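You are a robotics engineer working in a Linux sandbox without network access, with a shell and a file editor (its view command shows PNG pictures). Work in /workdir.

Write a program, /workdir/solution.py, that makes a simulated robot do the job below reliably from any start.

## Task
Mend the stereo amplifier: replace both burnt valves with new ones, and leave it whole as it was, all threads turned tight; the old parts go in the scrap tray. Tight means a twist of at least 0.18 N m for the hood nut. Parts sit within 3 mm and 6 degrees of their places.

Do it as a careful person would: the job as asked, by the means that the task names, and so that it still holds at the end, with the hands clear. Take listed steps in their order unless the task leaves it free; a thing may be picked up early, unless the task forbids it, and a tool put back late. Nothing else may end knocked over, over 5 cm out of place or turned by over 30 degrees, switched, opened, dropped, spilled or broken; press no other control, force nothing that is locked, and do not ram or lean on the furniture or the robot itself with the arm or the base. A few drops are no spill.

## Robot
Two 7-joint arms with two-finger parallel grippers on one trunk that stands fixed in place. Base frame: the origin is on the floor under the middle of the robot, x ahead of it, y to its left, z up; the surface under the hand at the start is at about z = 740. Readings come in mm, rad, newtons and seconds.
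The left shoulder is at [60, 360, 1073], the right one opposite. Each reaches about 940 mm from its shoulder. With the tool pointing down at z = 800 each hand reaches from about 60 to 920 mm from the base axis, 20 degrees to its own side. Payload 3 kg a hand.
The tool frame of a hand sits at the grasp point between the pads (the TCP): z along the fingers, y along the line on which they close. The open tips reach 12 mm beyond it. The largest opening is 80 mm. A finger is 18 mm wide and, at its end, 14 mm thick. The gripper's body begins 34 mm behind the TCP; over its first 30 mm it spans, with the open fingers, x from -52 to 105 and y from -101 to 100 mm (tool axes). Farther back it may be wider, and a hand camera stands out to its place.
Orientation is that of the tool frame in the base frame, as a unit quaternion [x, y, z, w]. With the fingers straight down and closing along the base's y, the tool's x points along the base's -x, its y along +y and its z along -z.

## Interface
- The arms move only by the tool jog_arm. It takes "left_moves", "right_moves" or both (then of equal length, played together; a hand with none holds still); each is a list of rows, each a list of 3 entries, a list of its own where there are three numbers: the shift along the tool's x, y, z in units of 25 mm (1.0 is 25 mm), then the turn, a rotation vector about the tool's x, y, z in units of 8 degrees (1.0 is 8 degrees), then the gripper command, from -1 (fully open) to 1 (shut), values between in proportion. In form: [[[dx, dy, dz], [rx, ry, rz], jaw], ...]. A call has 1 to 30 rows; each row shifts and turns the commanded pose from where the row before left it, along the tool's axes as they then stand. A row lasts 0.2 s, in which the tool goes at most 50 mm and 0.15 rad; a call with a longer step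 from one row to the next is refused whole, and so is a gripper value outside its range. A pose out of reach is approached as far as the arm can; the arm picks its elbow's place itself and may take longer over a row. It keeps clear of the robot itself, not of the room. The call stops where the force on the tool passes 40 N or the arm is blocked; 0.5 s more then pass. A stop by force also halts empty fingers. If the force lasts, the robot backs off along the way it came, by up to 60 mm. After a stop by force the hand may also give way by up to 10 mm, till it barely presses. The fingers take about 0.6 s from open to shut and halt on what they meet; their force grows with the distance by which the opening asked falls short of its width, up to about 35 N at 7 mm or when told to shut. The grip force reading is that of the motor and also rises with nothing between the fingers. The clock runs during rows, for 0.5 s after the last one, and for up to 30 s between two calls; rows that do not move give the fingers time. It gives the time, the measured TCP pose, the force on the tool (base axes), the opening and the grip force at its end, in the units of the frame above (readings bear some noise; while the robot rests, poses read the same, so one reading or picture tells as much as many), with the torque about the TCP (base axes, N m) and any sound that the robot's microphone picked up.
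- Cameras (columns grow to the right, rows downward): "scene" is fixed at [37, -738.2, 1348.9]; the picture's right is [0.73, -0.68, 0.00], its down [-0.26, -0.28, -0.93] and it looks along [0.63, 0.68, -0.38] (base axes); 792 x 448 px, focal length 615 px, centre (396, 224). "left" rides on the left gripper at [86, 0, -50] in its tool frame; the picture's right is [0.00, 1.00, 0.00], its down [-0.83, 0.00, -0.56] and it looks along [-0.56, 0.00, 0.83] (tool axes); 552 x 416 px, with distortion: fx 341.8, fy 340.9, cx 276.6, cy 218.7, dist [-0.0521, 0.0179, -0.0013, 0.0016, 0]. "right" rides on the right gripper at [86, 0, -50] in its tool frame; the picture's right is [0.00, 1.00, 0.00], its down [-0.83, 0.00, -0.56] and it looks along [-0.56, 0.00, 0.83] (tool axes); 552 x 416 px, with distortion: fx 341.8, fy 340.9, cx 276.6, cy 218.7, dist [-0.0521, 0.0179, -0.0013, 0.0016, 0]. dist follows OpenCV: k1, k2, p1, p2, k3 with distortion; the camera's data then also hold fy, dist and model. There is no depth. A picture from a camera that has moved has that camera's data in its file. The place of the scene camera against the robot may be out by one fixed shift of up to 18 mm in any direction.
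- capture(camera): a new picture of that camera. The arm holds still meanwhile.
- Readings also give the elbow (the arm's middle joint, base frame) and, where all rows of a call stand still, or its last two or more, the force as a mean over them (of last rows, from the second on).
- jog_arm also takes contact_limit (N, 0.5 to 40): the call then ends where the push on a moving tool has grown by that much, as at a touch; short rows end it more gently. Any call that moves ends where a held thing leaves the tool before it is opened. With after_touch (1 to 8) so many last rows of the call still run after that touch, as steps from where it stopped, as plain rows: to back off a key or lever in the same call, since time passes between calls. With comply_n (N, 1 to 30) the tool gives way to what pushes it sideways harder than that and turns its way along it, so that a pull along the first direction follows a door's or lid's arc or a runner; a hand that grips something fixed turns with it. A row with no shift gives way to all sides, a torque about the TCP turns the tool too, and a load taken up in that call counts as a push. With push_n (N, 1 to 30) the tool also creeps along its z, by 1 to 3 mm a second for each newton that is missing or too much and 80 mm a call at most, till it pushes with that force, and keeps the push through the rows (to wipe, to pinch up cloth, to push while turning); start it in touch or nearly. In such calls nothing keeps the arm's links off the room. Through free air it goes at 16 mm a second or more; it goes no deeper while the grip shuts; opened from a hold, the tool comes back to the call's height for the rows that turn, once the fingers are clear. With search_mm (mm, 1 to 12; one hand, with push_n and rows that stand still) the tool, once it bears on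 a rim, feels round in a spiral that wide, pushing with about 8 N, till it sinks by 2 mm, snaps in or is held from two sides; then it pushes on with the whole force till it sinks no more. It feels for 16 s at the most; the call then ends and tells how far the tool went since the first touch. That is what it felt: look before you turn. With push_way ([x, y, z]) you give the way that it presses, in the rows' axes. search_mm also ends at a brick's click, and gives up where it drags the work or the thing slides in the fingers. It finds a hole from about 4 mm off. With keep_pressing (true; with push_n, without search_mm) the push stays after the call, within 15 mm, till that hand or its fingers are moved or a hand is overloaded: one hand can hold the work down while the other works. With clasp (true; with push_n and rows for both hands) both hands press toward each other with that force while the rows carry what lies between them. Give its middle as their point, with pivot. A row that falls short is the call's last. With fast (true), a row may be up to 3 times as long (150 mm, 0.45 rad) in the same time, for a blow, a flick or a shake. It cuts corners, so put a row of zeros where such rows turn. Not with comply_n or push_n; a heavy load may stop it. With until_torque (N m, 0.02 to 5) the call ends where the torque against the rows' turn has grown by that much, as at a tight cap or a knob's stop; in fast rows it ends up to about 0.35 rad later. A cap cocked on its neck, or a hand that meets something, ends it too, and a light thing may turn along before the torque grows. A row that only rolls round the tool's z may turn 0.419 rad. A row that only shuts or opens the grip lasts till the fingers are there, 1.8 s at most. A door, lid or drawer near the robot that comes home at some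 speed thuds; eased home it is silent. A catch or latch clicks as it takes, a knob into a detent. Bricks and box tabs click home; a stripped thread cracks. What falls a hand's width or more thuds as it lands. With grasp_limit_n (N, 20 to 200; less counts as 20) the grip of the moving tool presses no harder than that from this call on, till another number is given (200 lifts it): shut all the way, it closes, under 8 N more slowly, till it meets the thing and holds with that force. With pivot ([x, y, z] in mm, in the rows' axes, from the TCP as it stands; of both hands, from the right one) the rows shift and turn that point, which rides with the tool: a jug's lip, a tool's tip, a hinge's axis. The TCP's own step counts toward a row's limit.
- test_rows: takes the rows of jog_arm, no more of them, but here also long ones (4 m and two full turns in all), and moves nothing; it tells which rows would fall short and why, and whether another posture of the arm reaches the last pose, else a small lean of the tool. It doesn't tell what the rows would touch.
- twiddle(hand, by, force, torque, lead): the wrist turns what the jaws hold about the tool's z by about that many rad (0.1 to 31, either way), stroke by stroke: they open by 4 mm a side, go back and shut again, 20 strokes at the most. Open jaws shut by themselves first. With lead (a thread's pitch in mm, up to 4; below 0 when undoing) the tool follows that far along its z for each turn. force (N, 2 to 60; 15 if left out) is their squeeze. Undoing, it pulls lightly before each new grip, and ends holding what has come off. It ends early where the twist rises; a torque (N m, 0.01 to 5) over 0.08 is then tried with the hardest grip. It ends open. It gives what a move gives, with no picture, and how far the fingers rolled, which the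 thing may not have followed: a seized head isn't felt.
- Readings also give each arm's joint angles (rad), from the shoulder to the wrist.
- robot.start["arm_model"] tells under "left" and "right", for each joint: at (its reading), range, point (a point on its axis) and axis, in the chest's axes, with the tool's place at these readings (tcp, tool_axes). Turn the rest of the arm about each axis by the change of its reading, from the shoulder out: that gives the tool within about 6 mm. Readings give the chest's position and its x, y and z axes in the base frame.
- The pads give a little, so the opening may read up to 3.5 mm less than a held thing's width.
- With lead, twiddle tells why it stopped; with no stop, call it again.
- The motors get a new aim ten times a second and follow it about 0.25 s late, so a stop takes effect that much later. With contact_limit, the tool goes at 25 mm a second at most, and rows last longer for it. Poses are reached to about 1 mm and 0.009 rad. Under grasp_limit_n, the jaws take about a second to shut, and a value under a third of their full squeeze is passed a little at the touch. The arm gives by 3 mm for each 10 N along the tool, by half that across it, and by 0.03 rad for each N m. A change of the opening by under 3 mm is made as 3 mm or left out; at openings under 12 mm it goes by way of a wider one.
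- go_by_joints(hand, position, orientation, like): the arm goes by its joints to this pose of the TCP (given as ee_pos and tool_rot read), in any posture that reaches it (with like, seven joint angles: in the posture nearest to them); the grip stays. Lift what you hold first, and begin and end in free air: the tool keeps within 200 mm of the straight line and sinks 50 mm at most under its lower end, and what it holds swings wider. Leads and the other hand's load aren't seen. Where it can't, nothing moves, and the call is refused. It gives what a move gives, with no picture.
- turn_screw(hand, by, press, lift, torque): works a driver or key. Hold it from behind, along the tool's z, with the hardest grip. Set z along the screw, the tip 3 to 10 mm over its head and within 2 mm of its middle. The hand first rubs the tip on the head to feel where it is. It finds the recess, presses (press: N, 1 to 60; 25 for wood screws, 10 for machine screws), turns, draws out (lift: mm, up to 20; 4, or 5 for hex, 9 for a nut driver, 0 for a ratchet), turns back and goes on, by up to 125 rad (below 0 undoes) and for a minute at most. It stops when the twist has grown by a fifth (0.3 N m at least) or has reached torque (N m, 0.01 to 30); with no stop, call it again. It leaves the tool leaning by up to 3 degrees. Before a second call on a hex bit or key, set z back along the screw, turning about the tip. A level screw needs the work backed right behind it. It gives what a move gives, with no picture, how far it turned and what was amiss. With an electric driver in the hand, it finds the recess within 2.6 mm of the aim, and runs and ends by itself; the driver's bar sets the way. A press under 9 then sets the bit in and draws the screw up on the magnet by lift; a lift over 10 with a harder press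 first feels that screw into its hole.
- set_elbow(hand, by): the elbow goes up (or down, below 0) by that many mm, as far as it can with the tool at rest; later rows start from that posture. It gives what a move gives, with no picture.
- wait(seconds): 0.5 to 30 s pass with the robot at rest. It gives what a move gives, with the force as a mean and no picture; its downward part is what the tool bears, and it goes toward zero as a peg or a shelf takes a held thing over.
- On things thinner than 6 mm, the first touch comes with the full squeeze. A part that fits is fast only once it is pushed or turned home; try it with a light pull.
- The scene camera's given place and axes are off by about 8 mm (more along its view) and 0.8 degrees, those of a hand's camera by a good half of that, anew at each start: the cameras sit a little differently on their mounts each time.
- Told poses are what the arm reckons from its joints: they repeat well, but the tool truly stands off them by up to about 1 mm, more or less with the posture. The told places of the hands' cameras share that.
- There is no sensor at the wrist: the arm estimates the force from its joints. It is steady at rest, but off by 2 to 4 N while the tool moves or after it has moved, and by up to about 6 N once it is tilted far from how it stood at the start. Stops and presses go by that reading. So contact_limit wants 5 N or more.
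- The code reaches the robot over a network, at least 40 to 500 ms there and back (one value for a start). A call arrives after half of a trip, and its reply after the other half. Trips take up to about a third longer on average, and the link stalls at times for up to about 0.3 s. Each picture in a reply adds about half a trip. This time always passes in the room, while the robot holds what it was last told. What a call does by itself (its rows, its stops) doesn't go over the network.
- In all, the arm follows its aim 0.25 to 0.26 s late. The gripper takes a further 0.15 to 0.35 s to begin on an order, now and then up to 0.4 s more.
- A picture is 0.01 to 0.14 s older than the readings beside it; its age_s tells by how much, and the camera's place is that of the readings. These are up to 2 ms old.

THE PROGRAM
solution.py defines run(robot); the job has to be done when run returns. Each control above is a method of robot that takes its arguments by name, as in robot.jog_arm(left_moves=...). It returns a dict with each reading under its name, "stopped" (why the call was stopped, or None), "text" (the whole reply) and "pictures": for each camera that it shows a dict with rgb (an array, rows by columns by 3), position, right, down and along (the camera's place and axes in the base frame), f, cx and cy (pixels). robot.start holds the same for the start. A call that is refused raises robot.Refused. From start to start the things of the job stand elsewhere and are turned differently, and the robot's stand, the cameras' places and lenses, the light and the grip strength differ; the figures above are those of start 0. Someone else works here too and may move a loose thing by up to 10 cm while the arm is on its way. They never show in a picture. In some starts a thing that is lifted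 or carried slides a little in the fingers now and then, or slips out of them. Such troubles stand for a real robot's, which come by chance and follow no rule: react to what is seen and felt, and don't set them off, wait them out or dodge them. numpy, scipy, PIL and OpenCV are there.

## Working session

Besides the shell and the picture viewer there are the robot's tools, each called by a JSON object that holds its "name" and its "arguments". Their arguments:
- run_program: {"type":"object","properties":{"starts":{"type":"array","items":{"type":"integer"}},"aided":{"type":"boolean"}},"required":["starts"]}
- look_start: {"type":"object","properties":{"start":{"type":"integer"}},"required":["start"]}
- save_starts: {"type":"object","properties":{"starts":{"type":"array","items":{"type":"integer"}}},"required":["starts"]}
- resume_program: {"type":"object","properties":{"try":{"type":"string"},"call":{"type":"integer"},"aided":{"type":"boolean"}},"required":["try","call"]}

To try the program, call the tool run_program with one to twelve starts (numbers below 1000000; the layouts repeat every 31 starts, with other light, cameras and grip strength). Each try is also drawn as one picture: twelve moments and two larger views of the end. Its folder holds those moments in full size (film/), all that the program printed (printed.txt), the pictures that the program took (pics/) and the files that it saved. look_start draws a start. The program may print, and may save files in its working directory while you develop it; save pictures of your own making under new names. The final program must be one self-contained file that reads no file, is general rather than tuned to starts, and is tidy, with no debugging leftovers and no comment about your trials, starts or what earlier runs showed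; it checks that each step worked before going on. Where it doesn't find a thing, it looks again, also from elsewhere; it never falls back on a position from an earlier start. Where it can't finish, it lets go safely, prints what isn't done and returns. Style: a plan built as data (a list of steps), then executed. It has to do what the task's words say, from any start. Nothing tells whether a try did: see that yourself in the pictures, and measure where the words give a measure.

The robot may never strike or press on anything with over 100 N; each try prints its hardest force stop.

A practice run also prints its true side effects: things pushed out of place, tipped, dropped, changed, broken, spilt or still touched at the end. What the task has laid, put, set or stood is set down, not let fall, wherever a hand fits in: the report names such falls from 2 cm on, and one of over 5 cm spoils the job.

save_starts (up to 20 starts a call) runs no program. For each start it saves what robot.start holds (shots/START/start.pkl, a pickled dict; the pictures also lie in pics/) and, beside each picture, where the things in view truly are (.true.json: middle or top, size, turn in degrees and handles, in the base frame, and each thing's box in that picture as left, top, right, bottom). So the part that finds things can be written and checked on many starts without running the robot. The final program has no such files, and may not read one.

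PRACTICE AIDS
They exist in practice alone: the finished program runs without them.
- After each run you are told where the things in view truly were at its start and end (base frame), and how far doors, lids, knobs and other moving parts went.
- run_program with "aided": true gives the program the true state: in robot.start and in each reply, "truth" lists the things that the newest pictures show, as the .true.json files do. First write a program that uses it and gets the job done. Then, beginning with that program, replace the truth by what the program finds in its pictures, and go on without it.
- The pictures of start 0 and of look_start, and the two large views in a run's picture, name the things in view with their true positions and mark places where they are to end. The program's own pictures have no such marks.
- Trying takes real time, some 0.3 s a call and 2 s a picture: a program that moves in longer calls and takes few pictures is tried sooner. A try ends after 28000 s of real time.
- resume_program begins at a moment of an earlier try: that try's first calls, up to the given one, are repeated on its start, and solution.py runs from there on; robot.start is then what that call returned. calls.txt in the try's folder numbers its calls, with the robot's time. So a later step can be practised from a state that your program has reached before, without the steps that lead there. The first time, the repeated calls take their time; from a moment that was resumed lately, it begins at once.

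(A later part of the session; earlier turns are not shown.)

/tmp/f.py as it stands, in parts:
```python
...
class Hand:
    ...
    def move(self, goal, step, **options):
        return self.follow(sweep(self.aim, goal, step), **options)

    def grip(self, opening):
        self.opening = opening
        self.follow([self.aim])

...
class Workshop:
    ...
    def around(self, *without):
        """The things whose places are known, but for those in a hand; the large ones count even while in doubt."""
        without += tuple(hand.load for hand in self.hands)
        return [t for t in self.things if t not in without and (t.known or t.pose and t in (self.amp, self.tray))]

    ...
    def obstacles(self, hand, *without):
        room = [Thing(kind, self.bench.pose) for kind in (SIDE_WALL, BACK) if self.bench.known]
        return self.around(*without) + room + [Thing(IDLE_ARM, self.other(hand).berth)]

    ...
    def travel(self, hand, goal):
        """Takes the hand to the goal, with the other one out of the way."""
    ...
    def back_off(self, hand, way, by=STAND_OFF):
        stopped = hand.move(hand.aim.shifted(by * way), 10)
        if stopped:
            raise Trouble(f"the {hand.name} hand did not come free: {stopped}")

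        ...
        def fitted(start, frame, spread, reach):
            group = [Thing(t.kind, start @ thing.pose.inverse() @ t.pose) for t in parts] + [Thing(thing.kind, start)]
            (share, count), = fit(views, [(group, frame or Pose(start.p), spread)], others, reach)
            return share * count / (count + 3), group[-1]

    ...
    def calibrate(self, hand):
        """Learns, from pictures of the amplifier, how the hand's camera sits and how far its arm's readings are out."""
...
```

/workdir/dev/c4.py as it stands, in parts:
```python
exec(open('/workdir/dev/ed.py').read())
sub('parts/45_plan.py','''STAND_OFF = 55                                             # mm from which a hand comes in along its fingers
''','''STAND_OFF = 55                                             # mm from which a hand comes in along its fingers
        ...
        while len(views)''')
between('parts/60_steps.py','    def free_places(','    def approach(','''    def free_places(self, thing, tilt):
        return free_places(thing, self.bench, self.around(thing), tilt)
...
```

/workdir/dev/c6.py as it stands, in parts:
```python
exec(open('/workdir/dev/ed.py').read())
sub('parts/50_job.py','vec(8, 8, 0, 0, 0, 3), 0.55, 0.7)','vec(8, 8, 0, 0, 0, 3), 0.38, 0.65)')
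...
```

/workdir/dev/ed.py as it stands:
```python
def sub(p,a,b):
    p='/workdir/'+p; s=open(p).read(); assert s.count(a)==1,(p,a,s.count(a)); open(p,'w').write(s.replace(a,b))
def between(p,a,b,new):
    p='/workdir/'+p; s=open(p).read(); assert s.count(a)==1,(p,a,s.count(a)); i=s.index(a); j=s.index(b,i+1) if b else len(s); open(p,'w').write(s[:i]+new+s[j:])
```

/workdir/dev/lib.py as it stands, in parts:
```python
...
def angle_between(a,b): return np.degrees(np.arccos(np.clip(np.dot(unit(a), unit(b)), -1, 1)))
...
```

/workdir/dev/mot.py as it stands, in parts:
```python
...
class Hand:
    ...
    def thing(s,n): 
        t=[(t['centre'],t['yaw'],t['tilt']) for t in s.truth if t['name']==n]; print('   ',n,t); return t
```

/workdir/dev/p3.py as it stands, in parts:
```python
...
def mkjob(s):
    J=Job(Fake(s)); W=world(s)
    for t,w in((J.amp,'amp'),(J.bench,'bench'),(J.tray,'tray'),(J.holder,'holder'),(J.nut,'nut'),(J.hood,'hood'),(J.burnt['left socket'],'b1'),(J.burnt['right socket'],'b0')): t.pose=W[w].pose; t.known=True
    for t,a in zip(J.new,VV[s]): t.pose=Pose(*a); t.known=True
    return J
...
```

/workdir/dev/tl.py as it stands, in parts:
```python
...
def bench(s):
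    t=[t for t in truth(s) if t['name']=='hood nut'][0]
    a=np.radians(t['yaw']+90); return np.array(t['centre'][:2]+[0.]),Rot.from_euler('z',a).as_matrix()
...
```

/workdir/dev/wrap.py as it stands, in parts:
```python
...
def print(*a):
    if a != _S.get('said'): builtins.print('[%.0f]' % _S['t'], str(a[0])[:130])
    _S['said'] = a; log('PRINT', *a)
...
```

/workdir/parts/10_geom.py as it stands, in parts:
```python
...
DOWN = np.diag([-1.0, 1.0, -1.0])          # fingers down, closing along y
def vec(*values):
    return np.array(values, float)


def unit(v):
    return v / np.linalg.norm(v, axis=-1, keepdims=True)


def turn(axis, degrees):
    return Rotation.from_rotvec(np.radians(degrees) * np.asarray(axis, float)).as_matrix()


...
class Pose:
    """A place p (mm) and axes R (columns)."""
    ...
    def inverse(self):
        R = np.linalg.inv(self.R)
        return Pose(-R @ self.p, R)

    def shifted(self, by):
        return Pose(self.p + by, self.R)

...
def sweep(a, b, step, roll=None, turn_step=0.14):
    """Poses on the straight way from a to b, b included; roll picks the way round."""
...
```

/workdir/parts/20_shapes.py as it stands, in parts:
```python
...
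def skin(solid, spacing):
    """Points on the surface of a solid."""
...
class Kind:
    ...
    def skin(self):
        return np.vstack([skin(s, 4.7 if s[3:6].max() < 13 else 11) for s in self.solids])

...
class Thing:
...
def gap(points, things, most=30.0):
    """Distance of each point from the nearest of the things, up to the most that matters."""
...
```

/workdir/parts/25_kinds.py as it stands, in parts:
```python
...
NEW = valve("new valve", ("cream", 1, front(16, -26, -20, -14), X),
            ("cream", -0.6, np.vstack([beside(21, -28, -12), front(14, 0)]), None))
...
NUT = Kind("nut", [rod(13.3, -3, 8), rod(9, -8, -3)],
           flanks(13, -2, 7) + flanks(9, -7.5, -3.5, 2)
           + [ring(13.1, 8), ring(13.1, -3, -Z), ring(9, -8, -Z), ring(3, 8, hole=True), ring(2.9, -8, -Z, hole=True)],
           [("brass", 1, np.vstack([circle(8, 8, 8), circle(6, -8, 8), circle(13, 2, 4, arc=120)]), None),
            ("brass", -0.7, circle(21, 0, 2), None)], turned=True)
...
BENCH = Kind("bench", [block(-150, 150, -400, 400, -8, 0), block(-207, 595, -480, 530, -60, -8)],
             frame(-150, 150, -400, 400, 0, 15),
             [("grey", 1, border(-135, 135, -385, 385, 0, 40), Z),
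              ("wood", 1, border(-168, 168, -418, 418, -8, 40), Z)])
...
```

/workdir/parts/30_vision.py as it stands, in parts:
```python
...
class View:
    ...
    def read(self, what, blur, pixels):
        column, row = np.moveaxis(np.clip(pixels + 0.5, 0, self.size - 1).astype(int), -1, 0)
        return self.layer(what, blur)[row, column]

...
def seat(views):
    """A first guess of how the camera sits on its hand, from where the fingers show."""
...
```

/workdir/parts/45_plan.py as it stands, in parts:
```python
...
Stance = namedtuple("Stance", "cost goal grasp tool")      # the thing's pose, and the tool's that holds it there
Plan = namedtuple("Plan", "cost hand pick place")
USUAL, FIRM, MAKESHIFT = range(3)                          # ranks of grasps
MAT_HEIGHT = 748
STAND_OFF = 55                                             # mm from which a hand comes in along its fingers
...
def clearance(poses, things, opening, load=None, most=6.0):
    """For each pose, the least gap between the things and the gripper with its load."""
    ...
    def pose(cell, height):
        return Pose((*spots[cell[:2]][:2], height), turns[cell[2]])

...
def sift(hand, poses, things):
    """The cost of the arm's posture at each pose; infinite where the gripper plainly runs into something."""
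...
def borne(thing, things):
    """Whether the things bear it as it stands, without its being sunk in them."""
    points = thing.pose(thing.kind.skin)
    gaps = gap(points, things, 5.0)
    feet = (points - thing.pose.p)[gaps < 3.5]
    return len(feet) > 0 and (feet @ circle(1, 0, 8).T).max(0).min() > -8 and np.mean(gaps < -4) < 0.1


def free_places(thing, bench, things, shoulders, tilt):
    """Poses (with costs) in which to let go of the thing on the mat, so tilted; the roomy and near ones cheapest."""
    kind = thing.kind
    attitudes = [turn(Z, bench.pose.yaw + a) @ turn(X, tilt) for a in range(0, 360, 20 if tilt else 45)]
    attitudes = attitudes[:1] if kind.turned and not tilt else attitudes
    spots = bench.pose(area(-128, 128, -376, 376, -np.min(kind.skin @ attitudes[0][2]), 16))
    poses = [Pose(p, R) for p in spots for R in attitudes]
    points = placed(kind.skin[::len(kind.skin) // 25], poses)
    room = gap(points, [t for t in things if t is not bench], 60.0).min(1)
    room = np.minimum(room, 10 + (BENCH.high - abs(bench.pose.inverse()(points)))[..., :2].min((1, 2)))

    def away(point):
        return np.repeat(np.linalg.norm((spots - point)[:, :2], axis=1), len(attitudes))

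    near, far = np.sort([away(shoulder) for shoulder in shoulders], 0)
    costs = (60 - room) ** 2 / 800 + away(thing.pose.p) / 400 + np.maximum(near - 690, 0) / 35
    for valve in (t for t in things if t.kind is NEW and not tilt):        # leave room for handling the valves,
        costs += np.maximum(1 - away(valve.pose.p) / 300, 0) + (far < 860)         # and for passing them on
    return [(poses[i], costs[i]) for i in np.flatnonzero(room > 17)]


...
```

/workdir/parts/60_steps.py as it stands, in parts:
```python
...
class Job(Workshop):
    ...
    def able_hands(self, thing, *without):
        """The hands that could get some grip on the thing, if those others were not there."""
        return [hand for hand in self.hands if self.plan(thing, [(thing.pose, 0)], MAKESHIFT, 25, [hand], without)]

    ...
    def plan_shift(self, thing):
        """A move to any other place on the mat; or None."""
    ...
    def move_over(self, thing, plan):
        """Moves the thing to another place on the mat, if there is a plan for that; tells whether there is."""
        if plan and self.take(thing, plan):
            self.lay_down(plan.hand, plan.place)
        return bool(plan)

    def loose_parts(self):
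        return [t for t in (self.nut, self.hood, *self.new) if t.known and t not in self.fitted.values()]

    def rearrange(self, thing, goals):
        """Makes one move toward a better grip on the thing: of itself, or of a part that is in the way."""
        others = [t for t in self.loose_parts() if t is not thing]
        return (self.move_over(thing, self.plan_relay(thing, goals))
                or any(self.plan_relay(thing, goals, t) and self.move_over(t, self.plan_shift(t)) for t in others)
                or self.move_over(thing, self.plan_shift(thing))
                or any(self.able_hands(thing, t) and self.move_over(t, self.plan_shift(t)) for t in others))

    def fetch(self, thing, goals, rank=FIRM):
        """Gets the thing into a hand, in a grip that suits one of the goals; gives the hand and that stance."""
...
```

```bash
cd /workdir && cat dev/p8.py dev/p3.py | cut -c1-220
```

```text
__name__='x'
exec(open('/workdir/dev/p3.py').read())
def mk(zs,backs):
    found=[Grasp(Pose((0,0,z),turn(Y,-lean)@DOWN)@Pose((0,0,-back)),w,c+back**2/45+1.5*(abs(lean)<20)) for lean in (-120,-105,-90,-75,-60,-15,0,15,30,45,55,65,75,90,105,120,135) for z,w,c in zs for back in backs]
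    return [g for g in found if clearance([g.tool],[Thing(NEW,Pose())],g.width+3)[0]>.8]
ZS=((-20,32,.3),(6,28,0),(14,28,.15),(22,28,.5),(30,28,1.2))
SETS=dict(b10=mk(ZS,(0,4,7,10)),b13=mk(ZS,(13,)),b18=mk(ZS,(16,18)),sp=mk(((-41,8,2),),(0,4,7,9)))
print({k:len(v) for k,v in SETS.items()})
rng=np.random.default_rng(int(sys.argv[1])); rows=[]; mode=sys.argv[2]
for s in range(31):
    J=mkjob(s); J.hood.known=J.nut.known=False
    for i in (0,1):
        t=J.new[i]; P=t.pose
        for k in range(1 if mode=='start' else 3):
            for _ in range(100 if mode!='start' else 0):
                a=rng.uniform(0,360); t.pose=P.shifted(turn(Z,a)@X*rng.uniform(30,100))
                pts=t.pose(t.kind.skin)
                if gap(pts,J.around(t,J.bench)).min()>5 and (abs(J.bench.pose.inverse()(t.pose.p))[:2]<(190,430)).all(): break
            r={}
            for n,ways in SETS.items():
                r[n]=min([st.cost for h in J.hands for st in islice(stances(h,NEW,[(t.pose,0)],ways,J.obstacles(h,t)),1)],default=99)
                if n=='b10' and r[n]<5: break
            rows.append(r)
            if r['b10']>=5: print(s,i,J.amp.pose.inverse()(t.pose.p)[:2].round(),'dir %.0f'%(np.degrees(np.arctan2(*(J.amp.pose.R.T@t.pose.axis)[1::-1]))),'gap %.0f'%gap(t.pose(t.kind.skin),J.around(t,J.bench),99.).min()
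        t.pose=P
print(len(rows))
exec(open('/workdir/dev/lib.py').read())
VV=pickle.load(open('v/allvalves.pkl','rb'))
def mkjob(s):
    J=Job(Fake(s)); W=world(s)
    for t,w in((J.amp,'amp'),(J.bench,'bench'),(J.tray,'tray'),(J.holder,'holder'),(J.nut,'nut'),(J.hood,'hood'),(J.burnt['left socket'],'b1'),(J.burnt['right socket'],'b0')): t.pose=W[w].pose; t.known=True
    for t,a in zip(J.new,VV[s]): t.pose=Pose(*a); t.known=True
    return J
if __name__=='__main__':
  for s in eval(sys.argv[1]):
    J=mkjob(s); A=J.amp.pose.inverse()
    for t in (J.nut,J.hood,J.burnt['right socket'],J.burnt['left socket']):
        t0=time.time(); G=tray_places(J.tray,J.around(t)) if t.kind is BURNT else J.free_places(t)
        p=J.plan(t,G,FIRM if t is not J.nut else USUAL)
        print(s,t.kind.name,len(G),desc(p),p and A(p.place.goal.p).round(),p and round(angle_between(p.place.goal.axis,Z)),'%.1fs'%(time.time()-t0),flush=True)
        if p: t.pose=p.place.goal if t.kind is not BURNT else swung(p.place.goal,vec(*p.place.goal.p[:2],768),unit(p.place.goal.axis*(1,1,0)))
        else: t.known=False
```

View /workdir/runs/034_start173/a031.jpg

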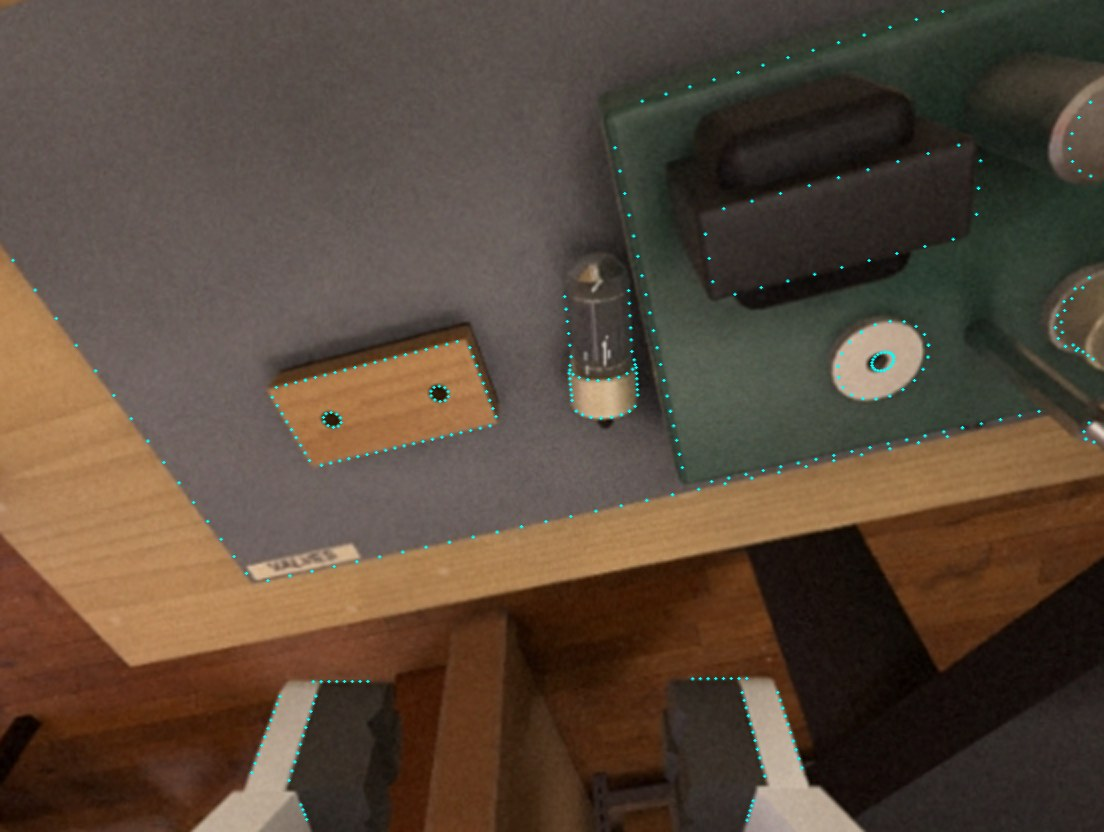

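```bash
cd /workdir && cp -r parts parts_034 && cat > /tmp/e1.py <<'EOF'
exec(open('/workdir/dev/ed.py').read())
P,S='parts/45_plan.py','parts/60_steps.py'
sub(P,'''Plan = namedtuple("Plan", "cost hand pick place")
''','''Plan = namedtuple("Plan", "cost hand pick place")
Stroke = namedtuple("Stroke", "cost hand start end")       # of the shut fingertips, to push a thing along
''')
sub(P,'''def free_places(thing, bench''','''def plan_nudge(hand, thing, things):
    """The cheapest level stroke that pushes the thing to where it has more room and is still borne; or None."""
    points = thing.pose(thing.kind.skin)
    floor, walls, strokes = points[:, 2].min(), [t for t in things if t.kind is not BENCH], []
    points = points[points[:, 2] > floor + 4]
    for heading, length in product(range(0, 360, 10), (35, 55, 80)):
        way = turn(Z, heading) @ X
        gaps = gap(points + np.linspace(0, length, 5)[:, None, None] * way, walls)
        gain, moved = gaps[-1].mean() - gaps[0].mean(), Thing(thing.kind, thing.pose.shifted((length + 20) * way))
        if gain > 1.5 and gaps.min() > gaps[0].min() - 1 and borne(moved, things):
            rear = points[points @ way < np.min(points @ way) + 3].mean(0)
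            for side, lean in product(range(0, 360, 90), range(-45, 46, 15)):
                start = Pose((*(rear - 26 * way)[:2], floor + 19), turn(Z, heading + side) @ DOWN @ turn(Y, lean))
                cost = length / 50 - gain / 4 + abs(lean) / 60
                strokes.append(Stroke(cost, hand, start, start.shifted((length + 12) * way)))
    if not strokes:
        return None
    costs, _, starts, ends = zip(*strokes)
    costs = costs + sift(hand, starts, things) + sift(hand, ends, things)
    for i in np.argsort(costs)[:min(80, np.isfinite(costs).sum())]:
        way_in, way_out = ([pose @ Pose(-back * Z) for back in (0, 20, STAND_OFF)] for pose in (starts[i], ends[i]))
        if (clearance(way_in, things + [thing], 3).min() > 2.5
                and clearance(sweep(starts[i], ends[i], 15) + way_out, things, 3).min() > 2.5):
            return strokes[i]._replace(cost=costs[i])
    return None


def free_places(thing, bench''')
sub(S,'''    def loose_parts(self):''','''    def nudge(self, thing):
        """Pushes a loose thing toward open ground, if there is a way to; tells whether there is."""
        strokes = [plan_nudge(hand, thing, self.obstacles(hand, thing)) for hand in self.hands]
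        if thing in self.fitted.values() or not any(strokes):
            return False
        _, hand, start, end = min(filter(None, strokes), key=lambda stroke: stroke.cost)
        self.calibrate(hand)
        self.travel(hand, start @ Pose(-STAND_OFF * Z))
        hand.grip(0)
        if hand.move(start, 6, contact_limit=8) or hand.move(end, 5, contact_limit=8):
            hand.snags.append(start)
        thing.known = False
        self.back_off(hand, unit(start.p - end.p), 4)
        self.back_off(hand, -hand.aim.axis)
        hand.grip(40)
        return True

    def loose_parts(self):''')
sub(S,'''                or any(self.able_hands(thing, t) and self.move_over(t, self.plan_shift(t)) for t in others))
''','''                or any(self.able_hands(thing, t) and self.move_over(t, self.plan_shift(t)) for t in others)
                or self.nudge(thing))
''')
sub(S,'''                self.move_over(thing, self.plan_shift(thing))

    # ---''','''                self.move_over(thing, self.plan_shift(thing))

    # ---''')
EOF
python /tmp/e1.py; cat > dev/p11.py <<'EOF'
__name__='x'
exec(open('/workdir/dev/p3.py').read())
rng=np.random.default_rng(int(sys.argv[1])); mode=sys.argv[2]; n=[0,0,0]; t00=time.time()
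while time.time()-t00<int(sys.argv[3]):
    s=int(rng.integers(31)); J=mkjob(s); J.hood.known=J.nut.known=False; J.fitted={}
    for b in J.burnt.values(): b.known=False
    for rep in range(4):
        if mode=='valve':
            t=J.new[0]; a=rng.normal()*14+180*rng.integers(2); x=rng.uniform(-50,130)
            P=J.amp.pose@Pose((x,200,15.5),turn(Z,a)@turn(Y,92)); P=P.shifted(-(gap(P(NEW.skin),[J.amp],99.).min()-rng.uniform(0.5,6))*J.amp.pose.R[:,1])
        elif mode=='nut':
            t=J.nut; t.known=True; a=0
            for _ in range(999):
                P=J.amp.pose@Pose((rng.uniform(-90,140),rng.uniform(-210,150),8))
                if 0.5<gap(P(NUT.skin),J.around(t,J.bench),99.).min()<8: break
        elif mode=='deck':
            t=J.nut; t.known=True; a=0
            for i,k in enumerate(('left socket','right socket')): J.new[i].pose=J.seat(k)
            J.hood.known=True
            for _ in range(999):
                P=J.amp.pose@Pose((rng.uniform(-45,115),rng.uniform(-125,125),56))
                if gap(P(NUT.skin[NUT.skin[:,2]>-6]),J.around(t,J.bench),99.).min()>0.5: break
        t.pose=P
        if gap(P(t.kind.skin),J.around(t,J.bench),99.).min()<-0.5: continue
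        n[0]+=1
        if J.able_hands(t): continue
        n[1]+=1; t0=time.time(); st=[k for k in (plan_nudge(h,t,J.obstacles(h,t)) for h in J.hands) if k]; t0=time.time()-t0
        A=J.amp.pose.inverse(); msg='NONE'
        if st:
            k=min(st,key=lambda k:k.cost); d=k.end.p-k.start.p; t.pose=P.shifted(d-12*unit(d)); ok=bool(J.able_hands(t)); n[2]+=1
            msg='%s cost %.1f by %s lean %.0f -> %s'%(k.hand.name,k.cost,(J.amp.pose.R.T@d)[:2].round(),angle_between(k.start.axis,-Z),'graspable' if ok else 'still not')
        print(s,A(P.p)[:2].round(),'dir %.0f'%a,msg,'%.1fs'%t0,flush=True)
print(mode,'cases, ungraspable, with nudge',n)
EOF
export OMP_NUM_THREADS=1; (python dev/p11.py 0 valve 200 > /tmp/m1.txt 2>&1 &  (python dev/p11.py 0 nut 100; python dev/p11.py 0 deck 100) > /tmp/m2.txt 2>&1; wait); tail -40 /tmp/m1.txt; tail -50 /tmp/m2.txt
```

```text
3 [  6. 148.] dir -4 NONE 0.4s
8 [ 70. 157.] dir 193 NONE 0.9s
8 [105. 148.] dir 178 NONE 1.2s
8 [ 71. 151.] dir 177 NONE 0.9s
8 [114. 152.] dir 189 NONE 1.2s
12 [ 45. 152.] dir 173 left cost 0.9 by [-47.   0.] lean 30 -> still not 0.5s
12 [127. 152.] dir -27 NONE 0.4s
12 [126. 147.] dir 179 NONE 0.4s
17 [ 58. 155.] dir -9 NONE 0.5s
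12 [ 78. 151.] dir -7 left cost -1.2 by [92.  0.] lean 15 -> graspable 0.4s
23 [123. 152.] dir 163 left cost -0.2 by [47.  0.] lean 15 -> graspable 0.8s
25 [100. 153.] dir 192 NONE 0.5s
25 [129. 149.] dir -5 NONE 0.6s
21 [ 84. 150.] dir 180 NONE 0.8s
21 [ 98. 151.] dir -3 NONE 1.0s
21 [ 86. 151.] dir -0 NONE 0.8s
8 [ 36. 156.] dir -15 NONE 0.8s
8 [ 98. 155.] dir 191 NONE 1.0s
8 [ 78. 150.] dir -4 NONE 0.9s
30 [  9. 152.] dir -11 left cost -1.5 by [41. 24.] lean 0 -> graspable 0.8s
30 [ 15. 149.] dir 185 NONE 0.9s
30 [ 42. 148.] dir 4 NONE 0.8s
6 [ 92. 151.] dir 175 NONE 1.2s
6 [ 66. 152.] dir 5 NONE 0.7s
25 [ 81. 147.] dir 2 NONE 0.6s
9 [101. 155.] dir -15 NONE 0.9s
21 [ 98. 150.] dir -11 NONE 1.0s
21 [119. 147.] dir 173 NONE 1.1s
26 [126. 151.] dir 160 NONE 0.9s
19 [ 71. 155.] dir 191 left cost -0.8 by [-41.  24.] lean 15 -> graspable 0.9s
19 [ 55. 157.] dir 195 left cost -0.4 by [-44.  16.] lean 15 -> graspable 0.9s
14 [-14. 152.] dir 6 NONE 0.5s
30 [ 19. 152.] dir 173 left cost -0.3 by [66. 12.] lean 0 -> graspable 0.9s
30 [102. 152.] dir -16 left cost -0.2 by [46.  8.] lean 15 -> still not 0.6s
30 [120. 147.] dir 0 NONE 0.8s
30 [-17. 153.] dir 3 left cost -1.1 by [41. 23.] lean 0 -> graspable 1.1s
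14 [  3. 152.] dir 6 NONE 0.7s
5 [ 28. 151.] dir 2 left cost 0.1 by [46.  8.] lean 0 -> still not 0.5s
5 [ 42. 152.] dir -11 left cost 0.2 by [92.  0.] lean 15 -> graspable 0.6s
valve cases, ungraspable, with nudge [89, 55, 18]
24 [136.  60.] dir 0 NONE 1.0s
24 [ 127. -140.] dir 0 NONE 1.3s
nut cases, ungraspable, with nudge [120, 29, 0]
19 [ 42. -50.] dir 0 NONE 0.1s
24 [ 65. -28.] dir 0 NONE 0.1s
24 [ 39. -47.] dir 0 NONE 0.1s
30 [27. 74.] dir 0 NONE 0.1s
17 [29. 64.] dir 0 NONE 0.1s
17 [35.  7.] dir 0 NONE 0.1s
12 [ 41. -14.] dir 0 NONE 0.1s
4 [110.  16.] dir 0 NONE 0.1s
4 [49. 14.] dir 0 NONE 0.1s
4 [108. -33.] dir 0 NONE 0.2s
4 [43. 23.] dir 0 NONE 0.1s
3 [24. -3.] dir 0 NONE 0.1s
3 [ 37. -39.] dir 0 NONE 0.1s
2 [39.  6.] dir 0 NONE 0.1s
1 [112.  22.] dir 0 NONE 0.2s
1 [47. 26.] dir 0 NONE 0.1s
17 [35. 61.] dir 0 NONE 0.1s
6 [56. -1.] dir 0 NONE 0.2s
6 [29.  2.] dir 0 NONE 0.2s
6 [32. 78.] dir 0 NONE 0.3s
26 [ 7. 74.] dir 0 NONE 0.2s
26 [22. 10.] dir 0 NONE 0.1s
17 [36. 63.] dir 0 NONE 0.1s
17 [ 31. -18.] dir 0 NONE 0.2s
3 [40. 78.] dir 0 NONE 0.2s
17 [ 44. -69.] dir 0 NONE 0.1s
3 [ 31. -61.] dir 0 NONE 0.2s
3 [ 27. -26.] dir 0 NONE 0.2s
17 [ 38. -18.] dir 0 NONE 0.2s
17 [18. -8.] dir 0 NONE 0.2s
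21 [ 18. -74.] dir 0 NONE 0.1s
25 [41. 43.] dir 0 NONE 0.1s
25 [ 55. -22.] dir 0 NONE 0.1s
25 [38. -9.] dir 0 NONE 0.1s
0 [40. 85.] dir 0 NONE 0.1s
0 [33. -6.] dir 0 NONE 0.2s
0 [ 63. -33.] dir 0 NONE 0.3s
20 [47. 16.] dir 0 NONE 0.1s
20 [105. -28.] dir 0 NONE 0.1s
30 [47.  7.] dir 0 NONE 0.1s
30 [63. 15.] dir 0 NONE 0.1s
15 [113. -18.] dir 0 NONE 0.2s
15 [ 32. -79.] dir 0 NONE 0.1s
15 [37. 83.] dir 0 NONE 0.4s
6 [25. 68.] dir 0 NONE 0.1s
6 [ 35. -79.] dir 0 NONE 0.1s
deck cases, ungraspable, with nudge [108, 46, 0]
```

```bash
cd /workdir && sed -i 's/floor + 19), turn/floor + 22), turn/' parts/45_plan.py && cat > /tmp/d.py <<'EOF'
__name__='x'
exec(open('/workdir/dev/p3.py').read())
for s,x,y,a in ((8,70,157,193),(21,84,150,180),(3,6,148,-4),(14,3,152,6),(25,100,153,192)):
    J=mkjob(s); J.hood.known=J.nut.known=False; J.fitted={}
    for b in J.burnt.values(): b.known=False
    thing=J.new[0]; thing.pose=J.amp.pose@Pose((x,y,15.5),turn(Z,a)@turn(Y,92)); hand=J.hands[0]; things=J.obstacles(hand,thing)
    print(s,x,y,a,'other valve',J.amp.pose.inverse()(J.new[1].pose.p).round(),plan_nudge(hand,thing,things) is not None)
    points = thing.pose(thing.kind.skin)
    floor, walls, strokes = points[:, 2].min(), [t for t in things if t.kind is not BENCH], []
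    points = points[points[:, 2] > floor + 4]
    for heading, length in product((0,10,20,30,150,160,170,180), (55,)):
        way = turn(Z, heading) @ X
        gaps = gap(points + np.linspace(0, length, 5)[:, None, None] * way, walls)
        gain, moved = gaps[-1].mean() - gaps[0].mean(), Thing(thing.kind, thing.pose.shifted((length + 20) * way))
        rear = points[points @ way < np.min(points @ way) + 3].mean(0)
        S=[Pose((*(rear - 26 * way)[:2], floor + 22), turn(Z, heading + side) @ DOWN @ turn(Y, lean)) for side, lean in product(range(0, 360, 90), range(-45, 46, 15))]
        c=sift(hand,S,things); k=clearance(S,things+[thing],3); k2=clearance([p.shifted((length+12)*way) for p in S],things,3)
        print('  ',heading,'gain %.1f min %.1f/%.1f'%(gain,gaps.min(),gaps[0].min()),borne(moved,things),'start y %.0f'%J.amp.pose.inverse()(S[0].p)[1],'sift',np.isfinite(c).sum(),'clear',(k>2.5).sum(),(k2>2.5).sum(),'all',(np.isfinite(c)&(k>2.5)&(k2>2.5)).sum())
EOF
OMP_NUM_THREADS=1 python /tmp/d.py
```

```text
8 70 157 193 other valve [ 15. 232.  50.] False
   0 gain 0.9 min 5.5/5.5 True start y 151 sift 0 clear 1 0 all 0
   10 gain 5.1 min 5.5/5.5 True start y 143 sift 0 clear 0 0 all 0
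   20 gain 7.2 min 5.5/5.5 True start y 138 sift 0 clear 0 0 all 0
   30 gain 7.4 min 5.5/5.5 True start y 130 sift 0 clear 0 0 all 0
   150 gain 3.4 min 5.5/5.5 True start y 148 sift 0 clear 3 0 all 0
   160 gain 5.6 min 5.5/5.5 True start y 156 sift 0 clear 3 0 all 0
   170 gain 4.7 min 5.5/5.5 True start y 162 sift 0 clear 6 0 all 0
   180 gain 0.0 min 5.5/5.5 True start y 167 sift 5 clear 12 0 all 0
21 84 150 180 other valve [ -5. 169.  16.] False
   0 gain 7.3 min 4.8/4.8 True start y 150 sift 0 clear 0 1 all 0
   10 gain 10.9 min 4.8/4.8 True start y 144 sift 0 clear 0 1 all 0
   20 gain 12.7 min 4.8/4.8 True start y 136 sift 0 clear 0 1 all 0
   30 gain 12.9 min 4.8/4.8 True start y 130 sift 0 clear 0 2 all 0
   150 gain -4.4 min -11.4/4.8 False start y 135 sift 0 clear 2 3 all 0
   160 gain -6.3 min -12.8/4.8 False start y 141 sift 3 clear 8 3 all 1
   170 gain -7.5 min -12.7/4.8 True start y 145 sift 8 clear 12 2 all 2
   180 gain -8.3 min -12.5/4.8 True start y 150 sift 8 clear 14 1 all 1
3 6 148 -4 other valve [ 38. 190.  16.] False
   0 gain -0.1 min 2.1/2.1 True start y 151 sift 12 clear 14 5 all 4
   10 gain 2.4 min 0.2/2.1 True start y 147 sift 7 clear 13 2 all 2
   20 gain 0.1 min -6.4/2.1 True start y 142 sift 6 clear 7 0 all 0
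   30 gain -6.7 min -9.5/2.1 False start y 136 sift 5 clear 0 0 all 0
   150 gain 5.3 min -2.8/2.1 True start y 126 sift 0 clear 0 0 all 0
   160 gain 8.2 min 2.1/2.1 True start y 132 sift 0 clear 0 1 all 0
   170 gain 8.5 min 2.1/2.1 True start y 140 sift 0 clear 0 3 all 0
   180 gain 4.9 min 2.1/2.1 True start y 145 sift 4 clear 1 3 all 0
14 3 152 6 other valve [ 79. 202.  15.] False
   0 gain -4.6 min -4.8/3.8 True start y 147 sift 13 clear 15 3 all 3
   10 gain -3.9 min -10.3/3.8 True start y 143 sift 12 clear 11 5 all 4
   20 gain -4.9 min -10.0/3.8 True start y 139 sift 7 clear 2 6 all 1
   30 gain -6.7 min -13.8/3.8 True start y 134 sift 6 clear 0 5 all 0
   150 gain 9.0 min 3.8/3.8 True start y 136 sift 0 clear 0 3 all 0
   160 gain 10.7 min 3.8/3.8 True start y 141 sift 0 clear 0 4 all 0
   170 gain 9.8 min 3.8/3.8 True start y 148 sift 3 clear 0 3 all 0
   180 gain 6.5 min 3.8/3.8 True start y 156 sift 5 clear 0 5 all 0
25 100 153 192 other valve [ 44. 179.  16.] False
   0 gain 6.2 min 2.1/2.1 True start y 146 sift 6 clear 3 1 all 0
   10 gain 9.9 min 2.1/2.1 True start y 140 sift 0 clear 0 1 all 0
   20 gain 11.1 min 0.3/2.1 True start y 134 sift 0 clear 0 1 all 0
   30 gain 9.5 min -1.8/2.1 True start y 126 sift 0 clear 0 1 all 0
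   150 gain -16.8 min -10.7/2.1 True start y 145 sift 0 clear 8 0 all 0
   160 gain -15.1 min -10.1/2.1 False start y 152 sift 0 clear 11 0 all 0
   170 gain -10.0 min -8.8/2.1 False start y 158 sift 0 clear 14 0 all 0
   180 gain -7.7 min -7.4/2.1 True start y 162 sift 2 clear 14 1 all 0
```

```bash
cd /workdir && cat > /tmp/e1.py <<'EOF'
exec(open('/workdir/dev/ed.py').read())
P,S='parts/45_plan.py','parts/60_steps.py'
between(P,'def plan_nudge(','def free_places(','''def plan_nudge(hand, thing, bench, things):
    """The cheapest level stroke that pushes the thing to where it has more room and is still borne; or None."""
    points = thing.pose(thing.kind.skin)
    floor, walls, strokes = points[:, 2].min(), [t for t in things if t is not bench], []
    points = points[points[:, 2] > floor + 4]
    attitudes = [(abs(lean) / 60, bench.pose.R @ turn(Z, yaw) @ DOWN @ turn(Y, lean))
                 for yaw in range(0, 360, 90) for lean in range(-45, 46, 15)]
    for heading, length in product(range(0, 360, 10), (30, 50, 75, 100)):
        way, aside, _ = (bench.pose.R @ turn(Z, heading)).T
        gaps = gap(points + np.linspace(0, length, 6)[:, None, None] * way, walls)
        gain, moved = gaps[-1].mean() - gaps[0].mean(), Thing(thing.kind, thing.pose.shifted((length + 15) * way))
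        if gain > 1 and gaps.min() > min(gaps[0].min(), 3) - 1 and borne(moved, things):
            rear = vec(*points[points @ way < np.min(points @ way) + 3, :2].mean(0), floor + 22)
            for (cost, R), off in product(attitudes, (-5, 0, 5)):
                start = Pose(rear - 22 * way + off * aside, R)
                cost += length / 50 - gain / 3 + abs(off) / 8
                strokes.append(Stroke(cost, hand, start, start.shifted((length + 8) * way)))
    if not strokes:
        return None
    costs, _, starts, ends = zip(*strokes)
    costs = costs + sift(hand, starts, things) + sift(hand, ends, things)
    for i in np.argsort(costs)[:min(300, np.isfinite(costs).sum())]:
        way_in, way_out = ([pose @ Pose(-back * Z) for back in (0, 20, STAND_OFF)] for pose in (starts[i], ends[i]))
        if (clearance(way_in, things + [thing], 3).min() > 2
                and clearance(sweep(starts[i], ends[i], 15) + way_out, things, 3).min() > 2):
            return strokes[i]._replace(cost=costs[i])
    return None


''')
sub(S,'plan_nudge(hand, thing, self.obstacles(hand, thing))','plan_nudge(hand, thing, self.bench, self.obstacles(hand, thing))')
sub('dev/p11.py','plan_nudge(h,t,J.obstacles','plan_nudge(h,t,J.bench,J.obstacles')
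sub('dev/p11.py',"t=J.new[0]; a=","J.new[1].pose=J.seat('right socket'); t=J.new[0]; a=")
sub('dev/p11.py',"d-12*unit(d)","d-8*unit(d)")
EOF
python /tmp/e1.py; export OMP_NUM_THREADS=1; (python dev/p11.py 0 valve 200 > /tmp/m1.txt 2>&1 &  (python dev/p11.py 0 nut 100; python dev/p11.py 0 deck 100) > /tmp/m2.txt 2>&1; wait); tail -40 /tmp/m1.txt; grep -v NONE /tmp/m2.txt | tail -30; grep -B40 "^nut cases" /tmp/m2.txt | grep NONE | cut -c1-18 | tr '\n' ' '
```

```text
26 [118. 151.] dir 170 left cost 0.8 by [38.  0.] lean 15 -> still not 2.8s
26 [ 47. 152.] dir -10 left cost -2.3 by [50. 29.] lean 0 -> graspable 3.0s
26 [127. 149.] dir 170 left cost 1.4 by [36. 13.] lean 30 -> still not 2.9s
29 [  6. 151.] dir 188 left cost -0.8 by [82. 14.] lean 0 -> graspable 2.5s
9 [ -9. 151.] dir 4 left cost -1.2 by [55. 20.] lean 0 -> graspable 2.4s
9 [ 31. 152.] dir 186 left cost -0.9 by [-36.  13.] lean 30 -> graspable 3.0s
21 [ 23. 151.] dir -9 left cost -2.3 by [50. 29.] lean 0 -> graspable 2.9s
19 [ 27. 153.] dir -9 right cost -2.0 by [33. 19.] lean 0 -> graspable 2.5s
19 [121. 150.] dir -18 left cost -0.1 by [37.  7.] lean 15 -> graspable 3.3s
19 [ 45. 150.] dir 1 left cost -1.4 by [55. 20.] lean 0 -> graspable 2.7s
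19 [ 82. 151.] dir -5 left cost -1.8 by [55. 20.] lean 15 -> graspable 3.1s
28 [ 81. 154.] dir 188 left cost -1.5 by [-33.  19.] lean 15 -> graspable 3.3s
28 [ 36. 148.] dir 2 right cost -1.5 by [55. 20.] lean 15 -> graspable 3.1s
25 [ -2. 152.] dir 7 left cost -0.8 by [55. 20.] lean 0 -> graspable 2.7s
25 [118. 152.] dir 192 NONE 4.0s
25 [ 86. 148.] dir 182 NONE 3.9s
27 [101. 151.] dir 169 left cost -0.8 by [-33.  19.] lean 30 -> graspable 3.2s
27 [ -6. 151.] dir 1 right cost -1.8 by [55. 20.] lean 0 -> graspable 2.6s
3 [ 51. 151.] dir 172 left cost -1.0 by [55. 20.] lean 15 -> graspable 2.7s
3 [ 97. 151.] dir 185 left cost -2.2 by [-29.  24.] lean 15 -> graspable 3.2s
3 [ 49. 156.] dir 195 left cost -0.9 by [-36.  13.] lean 15 -> graspable 2.7s
1 [ 98. 150.] dir 185 left cost -1.2 by [-50.  29.] lean 30 -> graspable 3.7s
1 [ -1. 150.] dir -4 left cost -2.2 by [55. 20.] lean 0 -> graspable 2.6s
1 [106. 148.] dir 173 left cost -0.2 by [83.  0.] lean 15 -> graspable 3.7s
3 [ 38. 151.] dir -1 left cost -1.3 by [55. 20.] lean 0 -> graspable 2.6s
3 [  6. 148.] dir -4 right cost -2.7 by [78. 28.] lean 0 -> graspable 2.7s
3 [ 42. 161.] dir 205 left cost -0.4 by [-108.    0.] lean 0 -> graspable 2.5s
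valve cases, ungraspable, with nudge [48, 27, 25]
nut cases, ungraspable, with nudge [64, 19, 0]
deck cases, ungraspable, with nudge [88, 34, 0]
26 [ -2. 149.] dir 26 [136.  37.] dir 19 [134. 110.] dir 3 [136.  -4.] dir  11 [135.   2.] dir 11 [139.  71.] dir 15 [138. 123.] dir 15 [ 138. -115.] d 13 [134.  32.] dir 25 [140.  69.] dir 26 [137.  84.] dir 26 [139.  99.] dir 15 [133.  30.] dir 19 [ -65. -103.] d 19 [137.  43.] dir 19 [136.  62.] dir 21 [139.  25.] dir 17 [139.  50.] dir 17 [139. -57.] dir 
```

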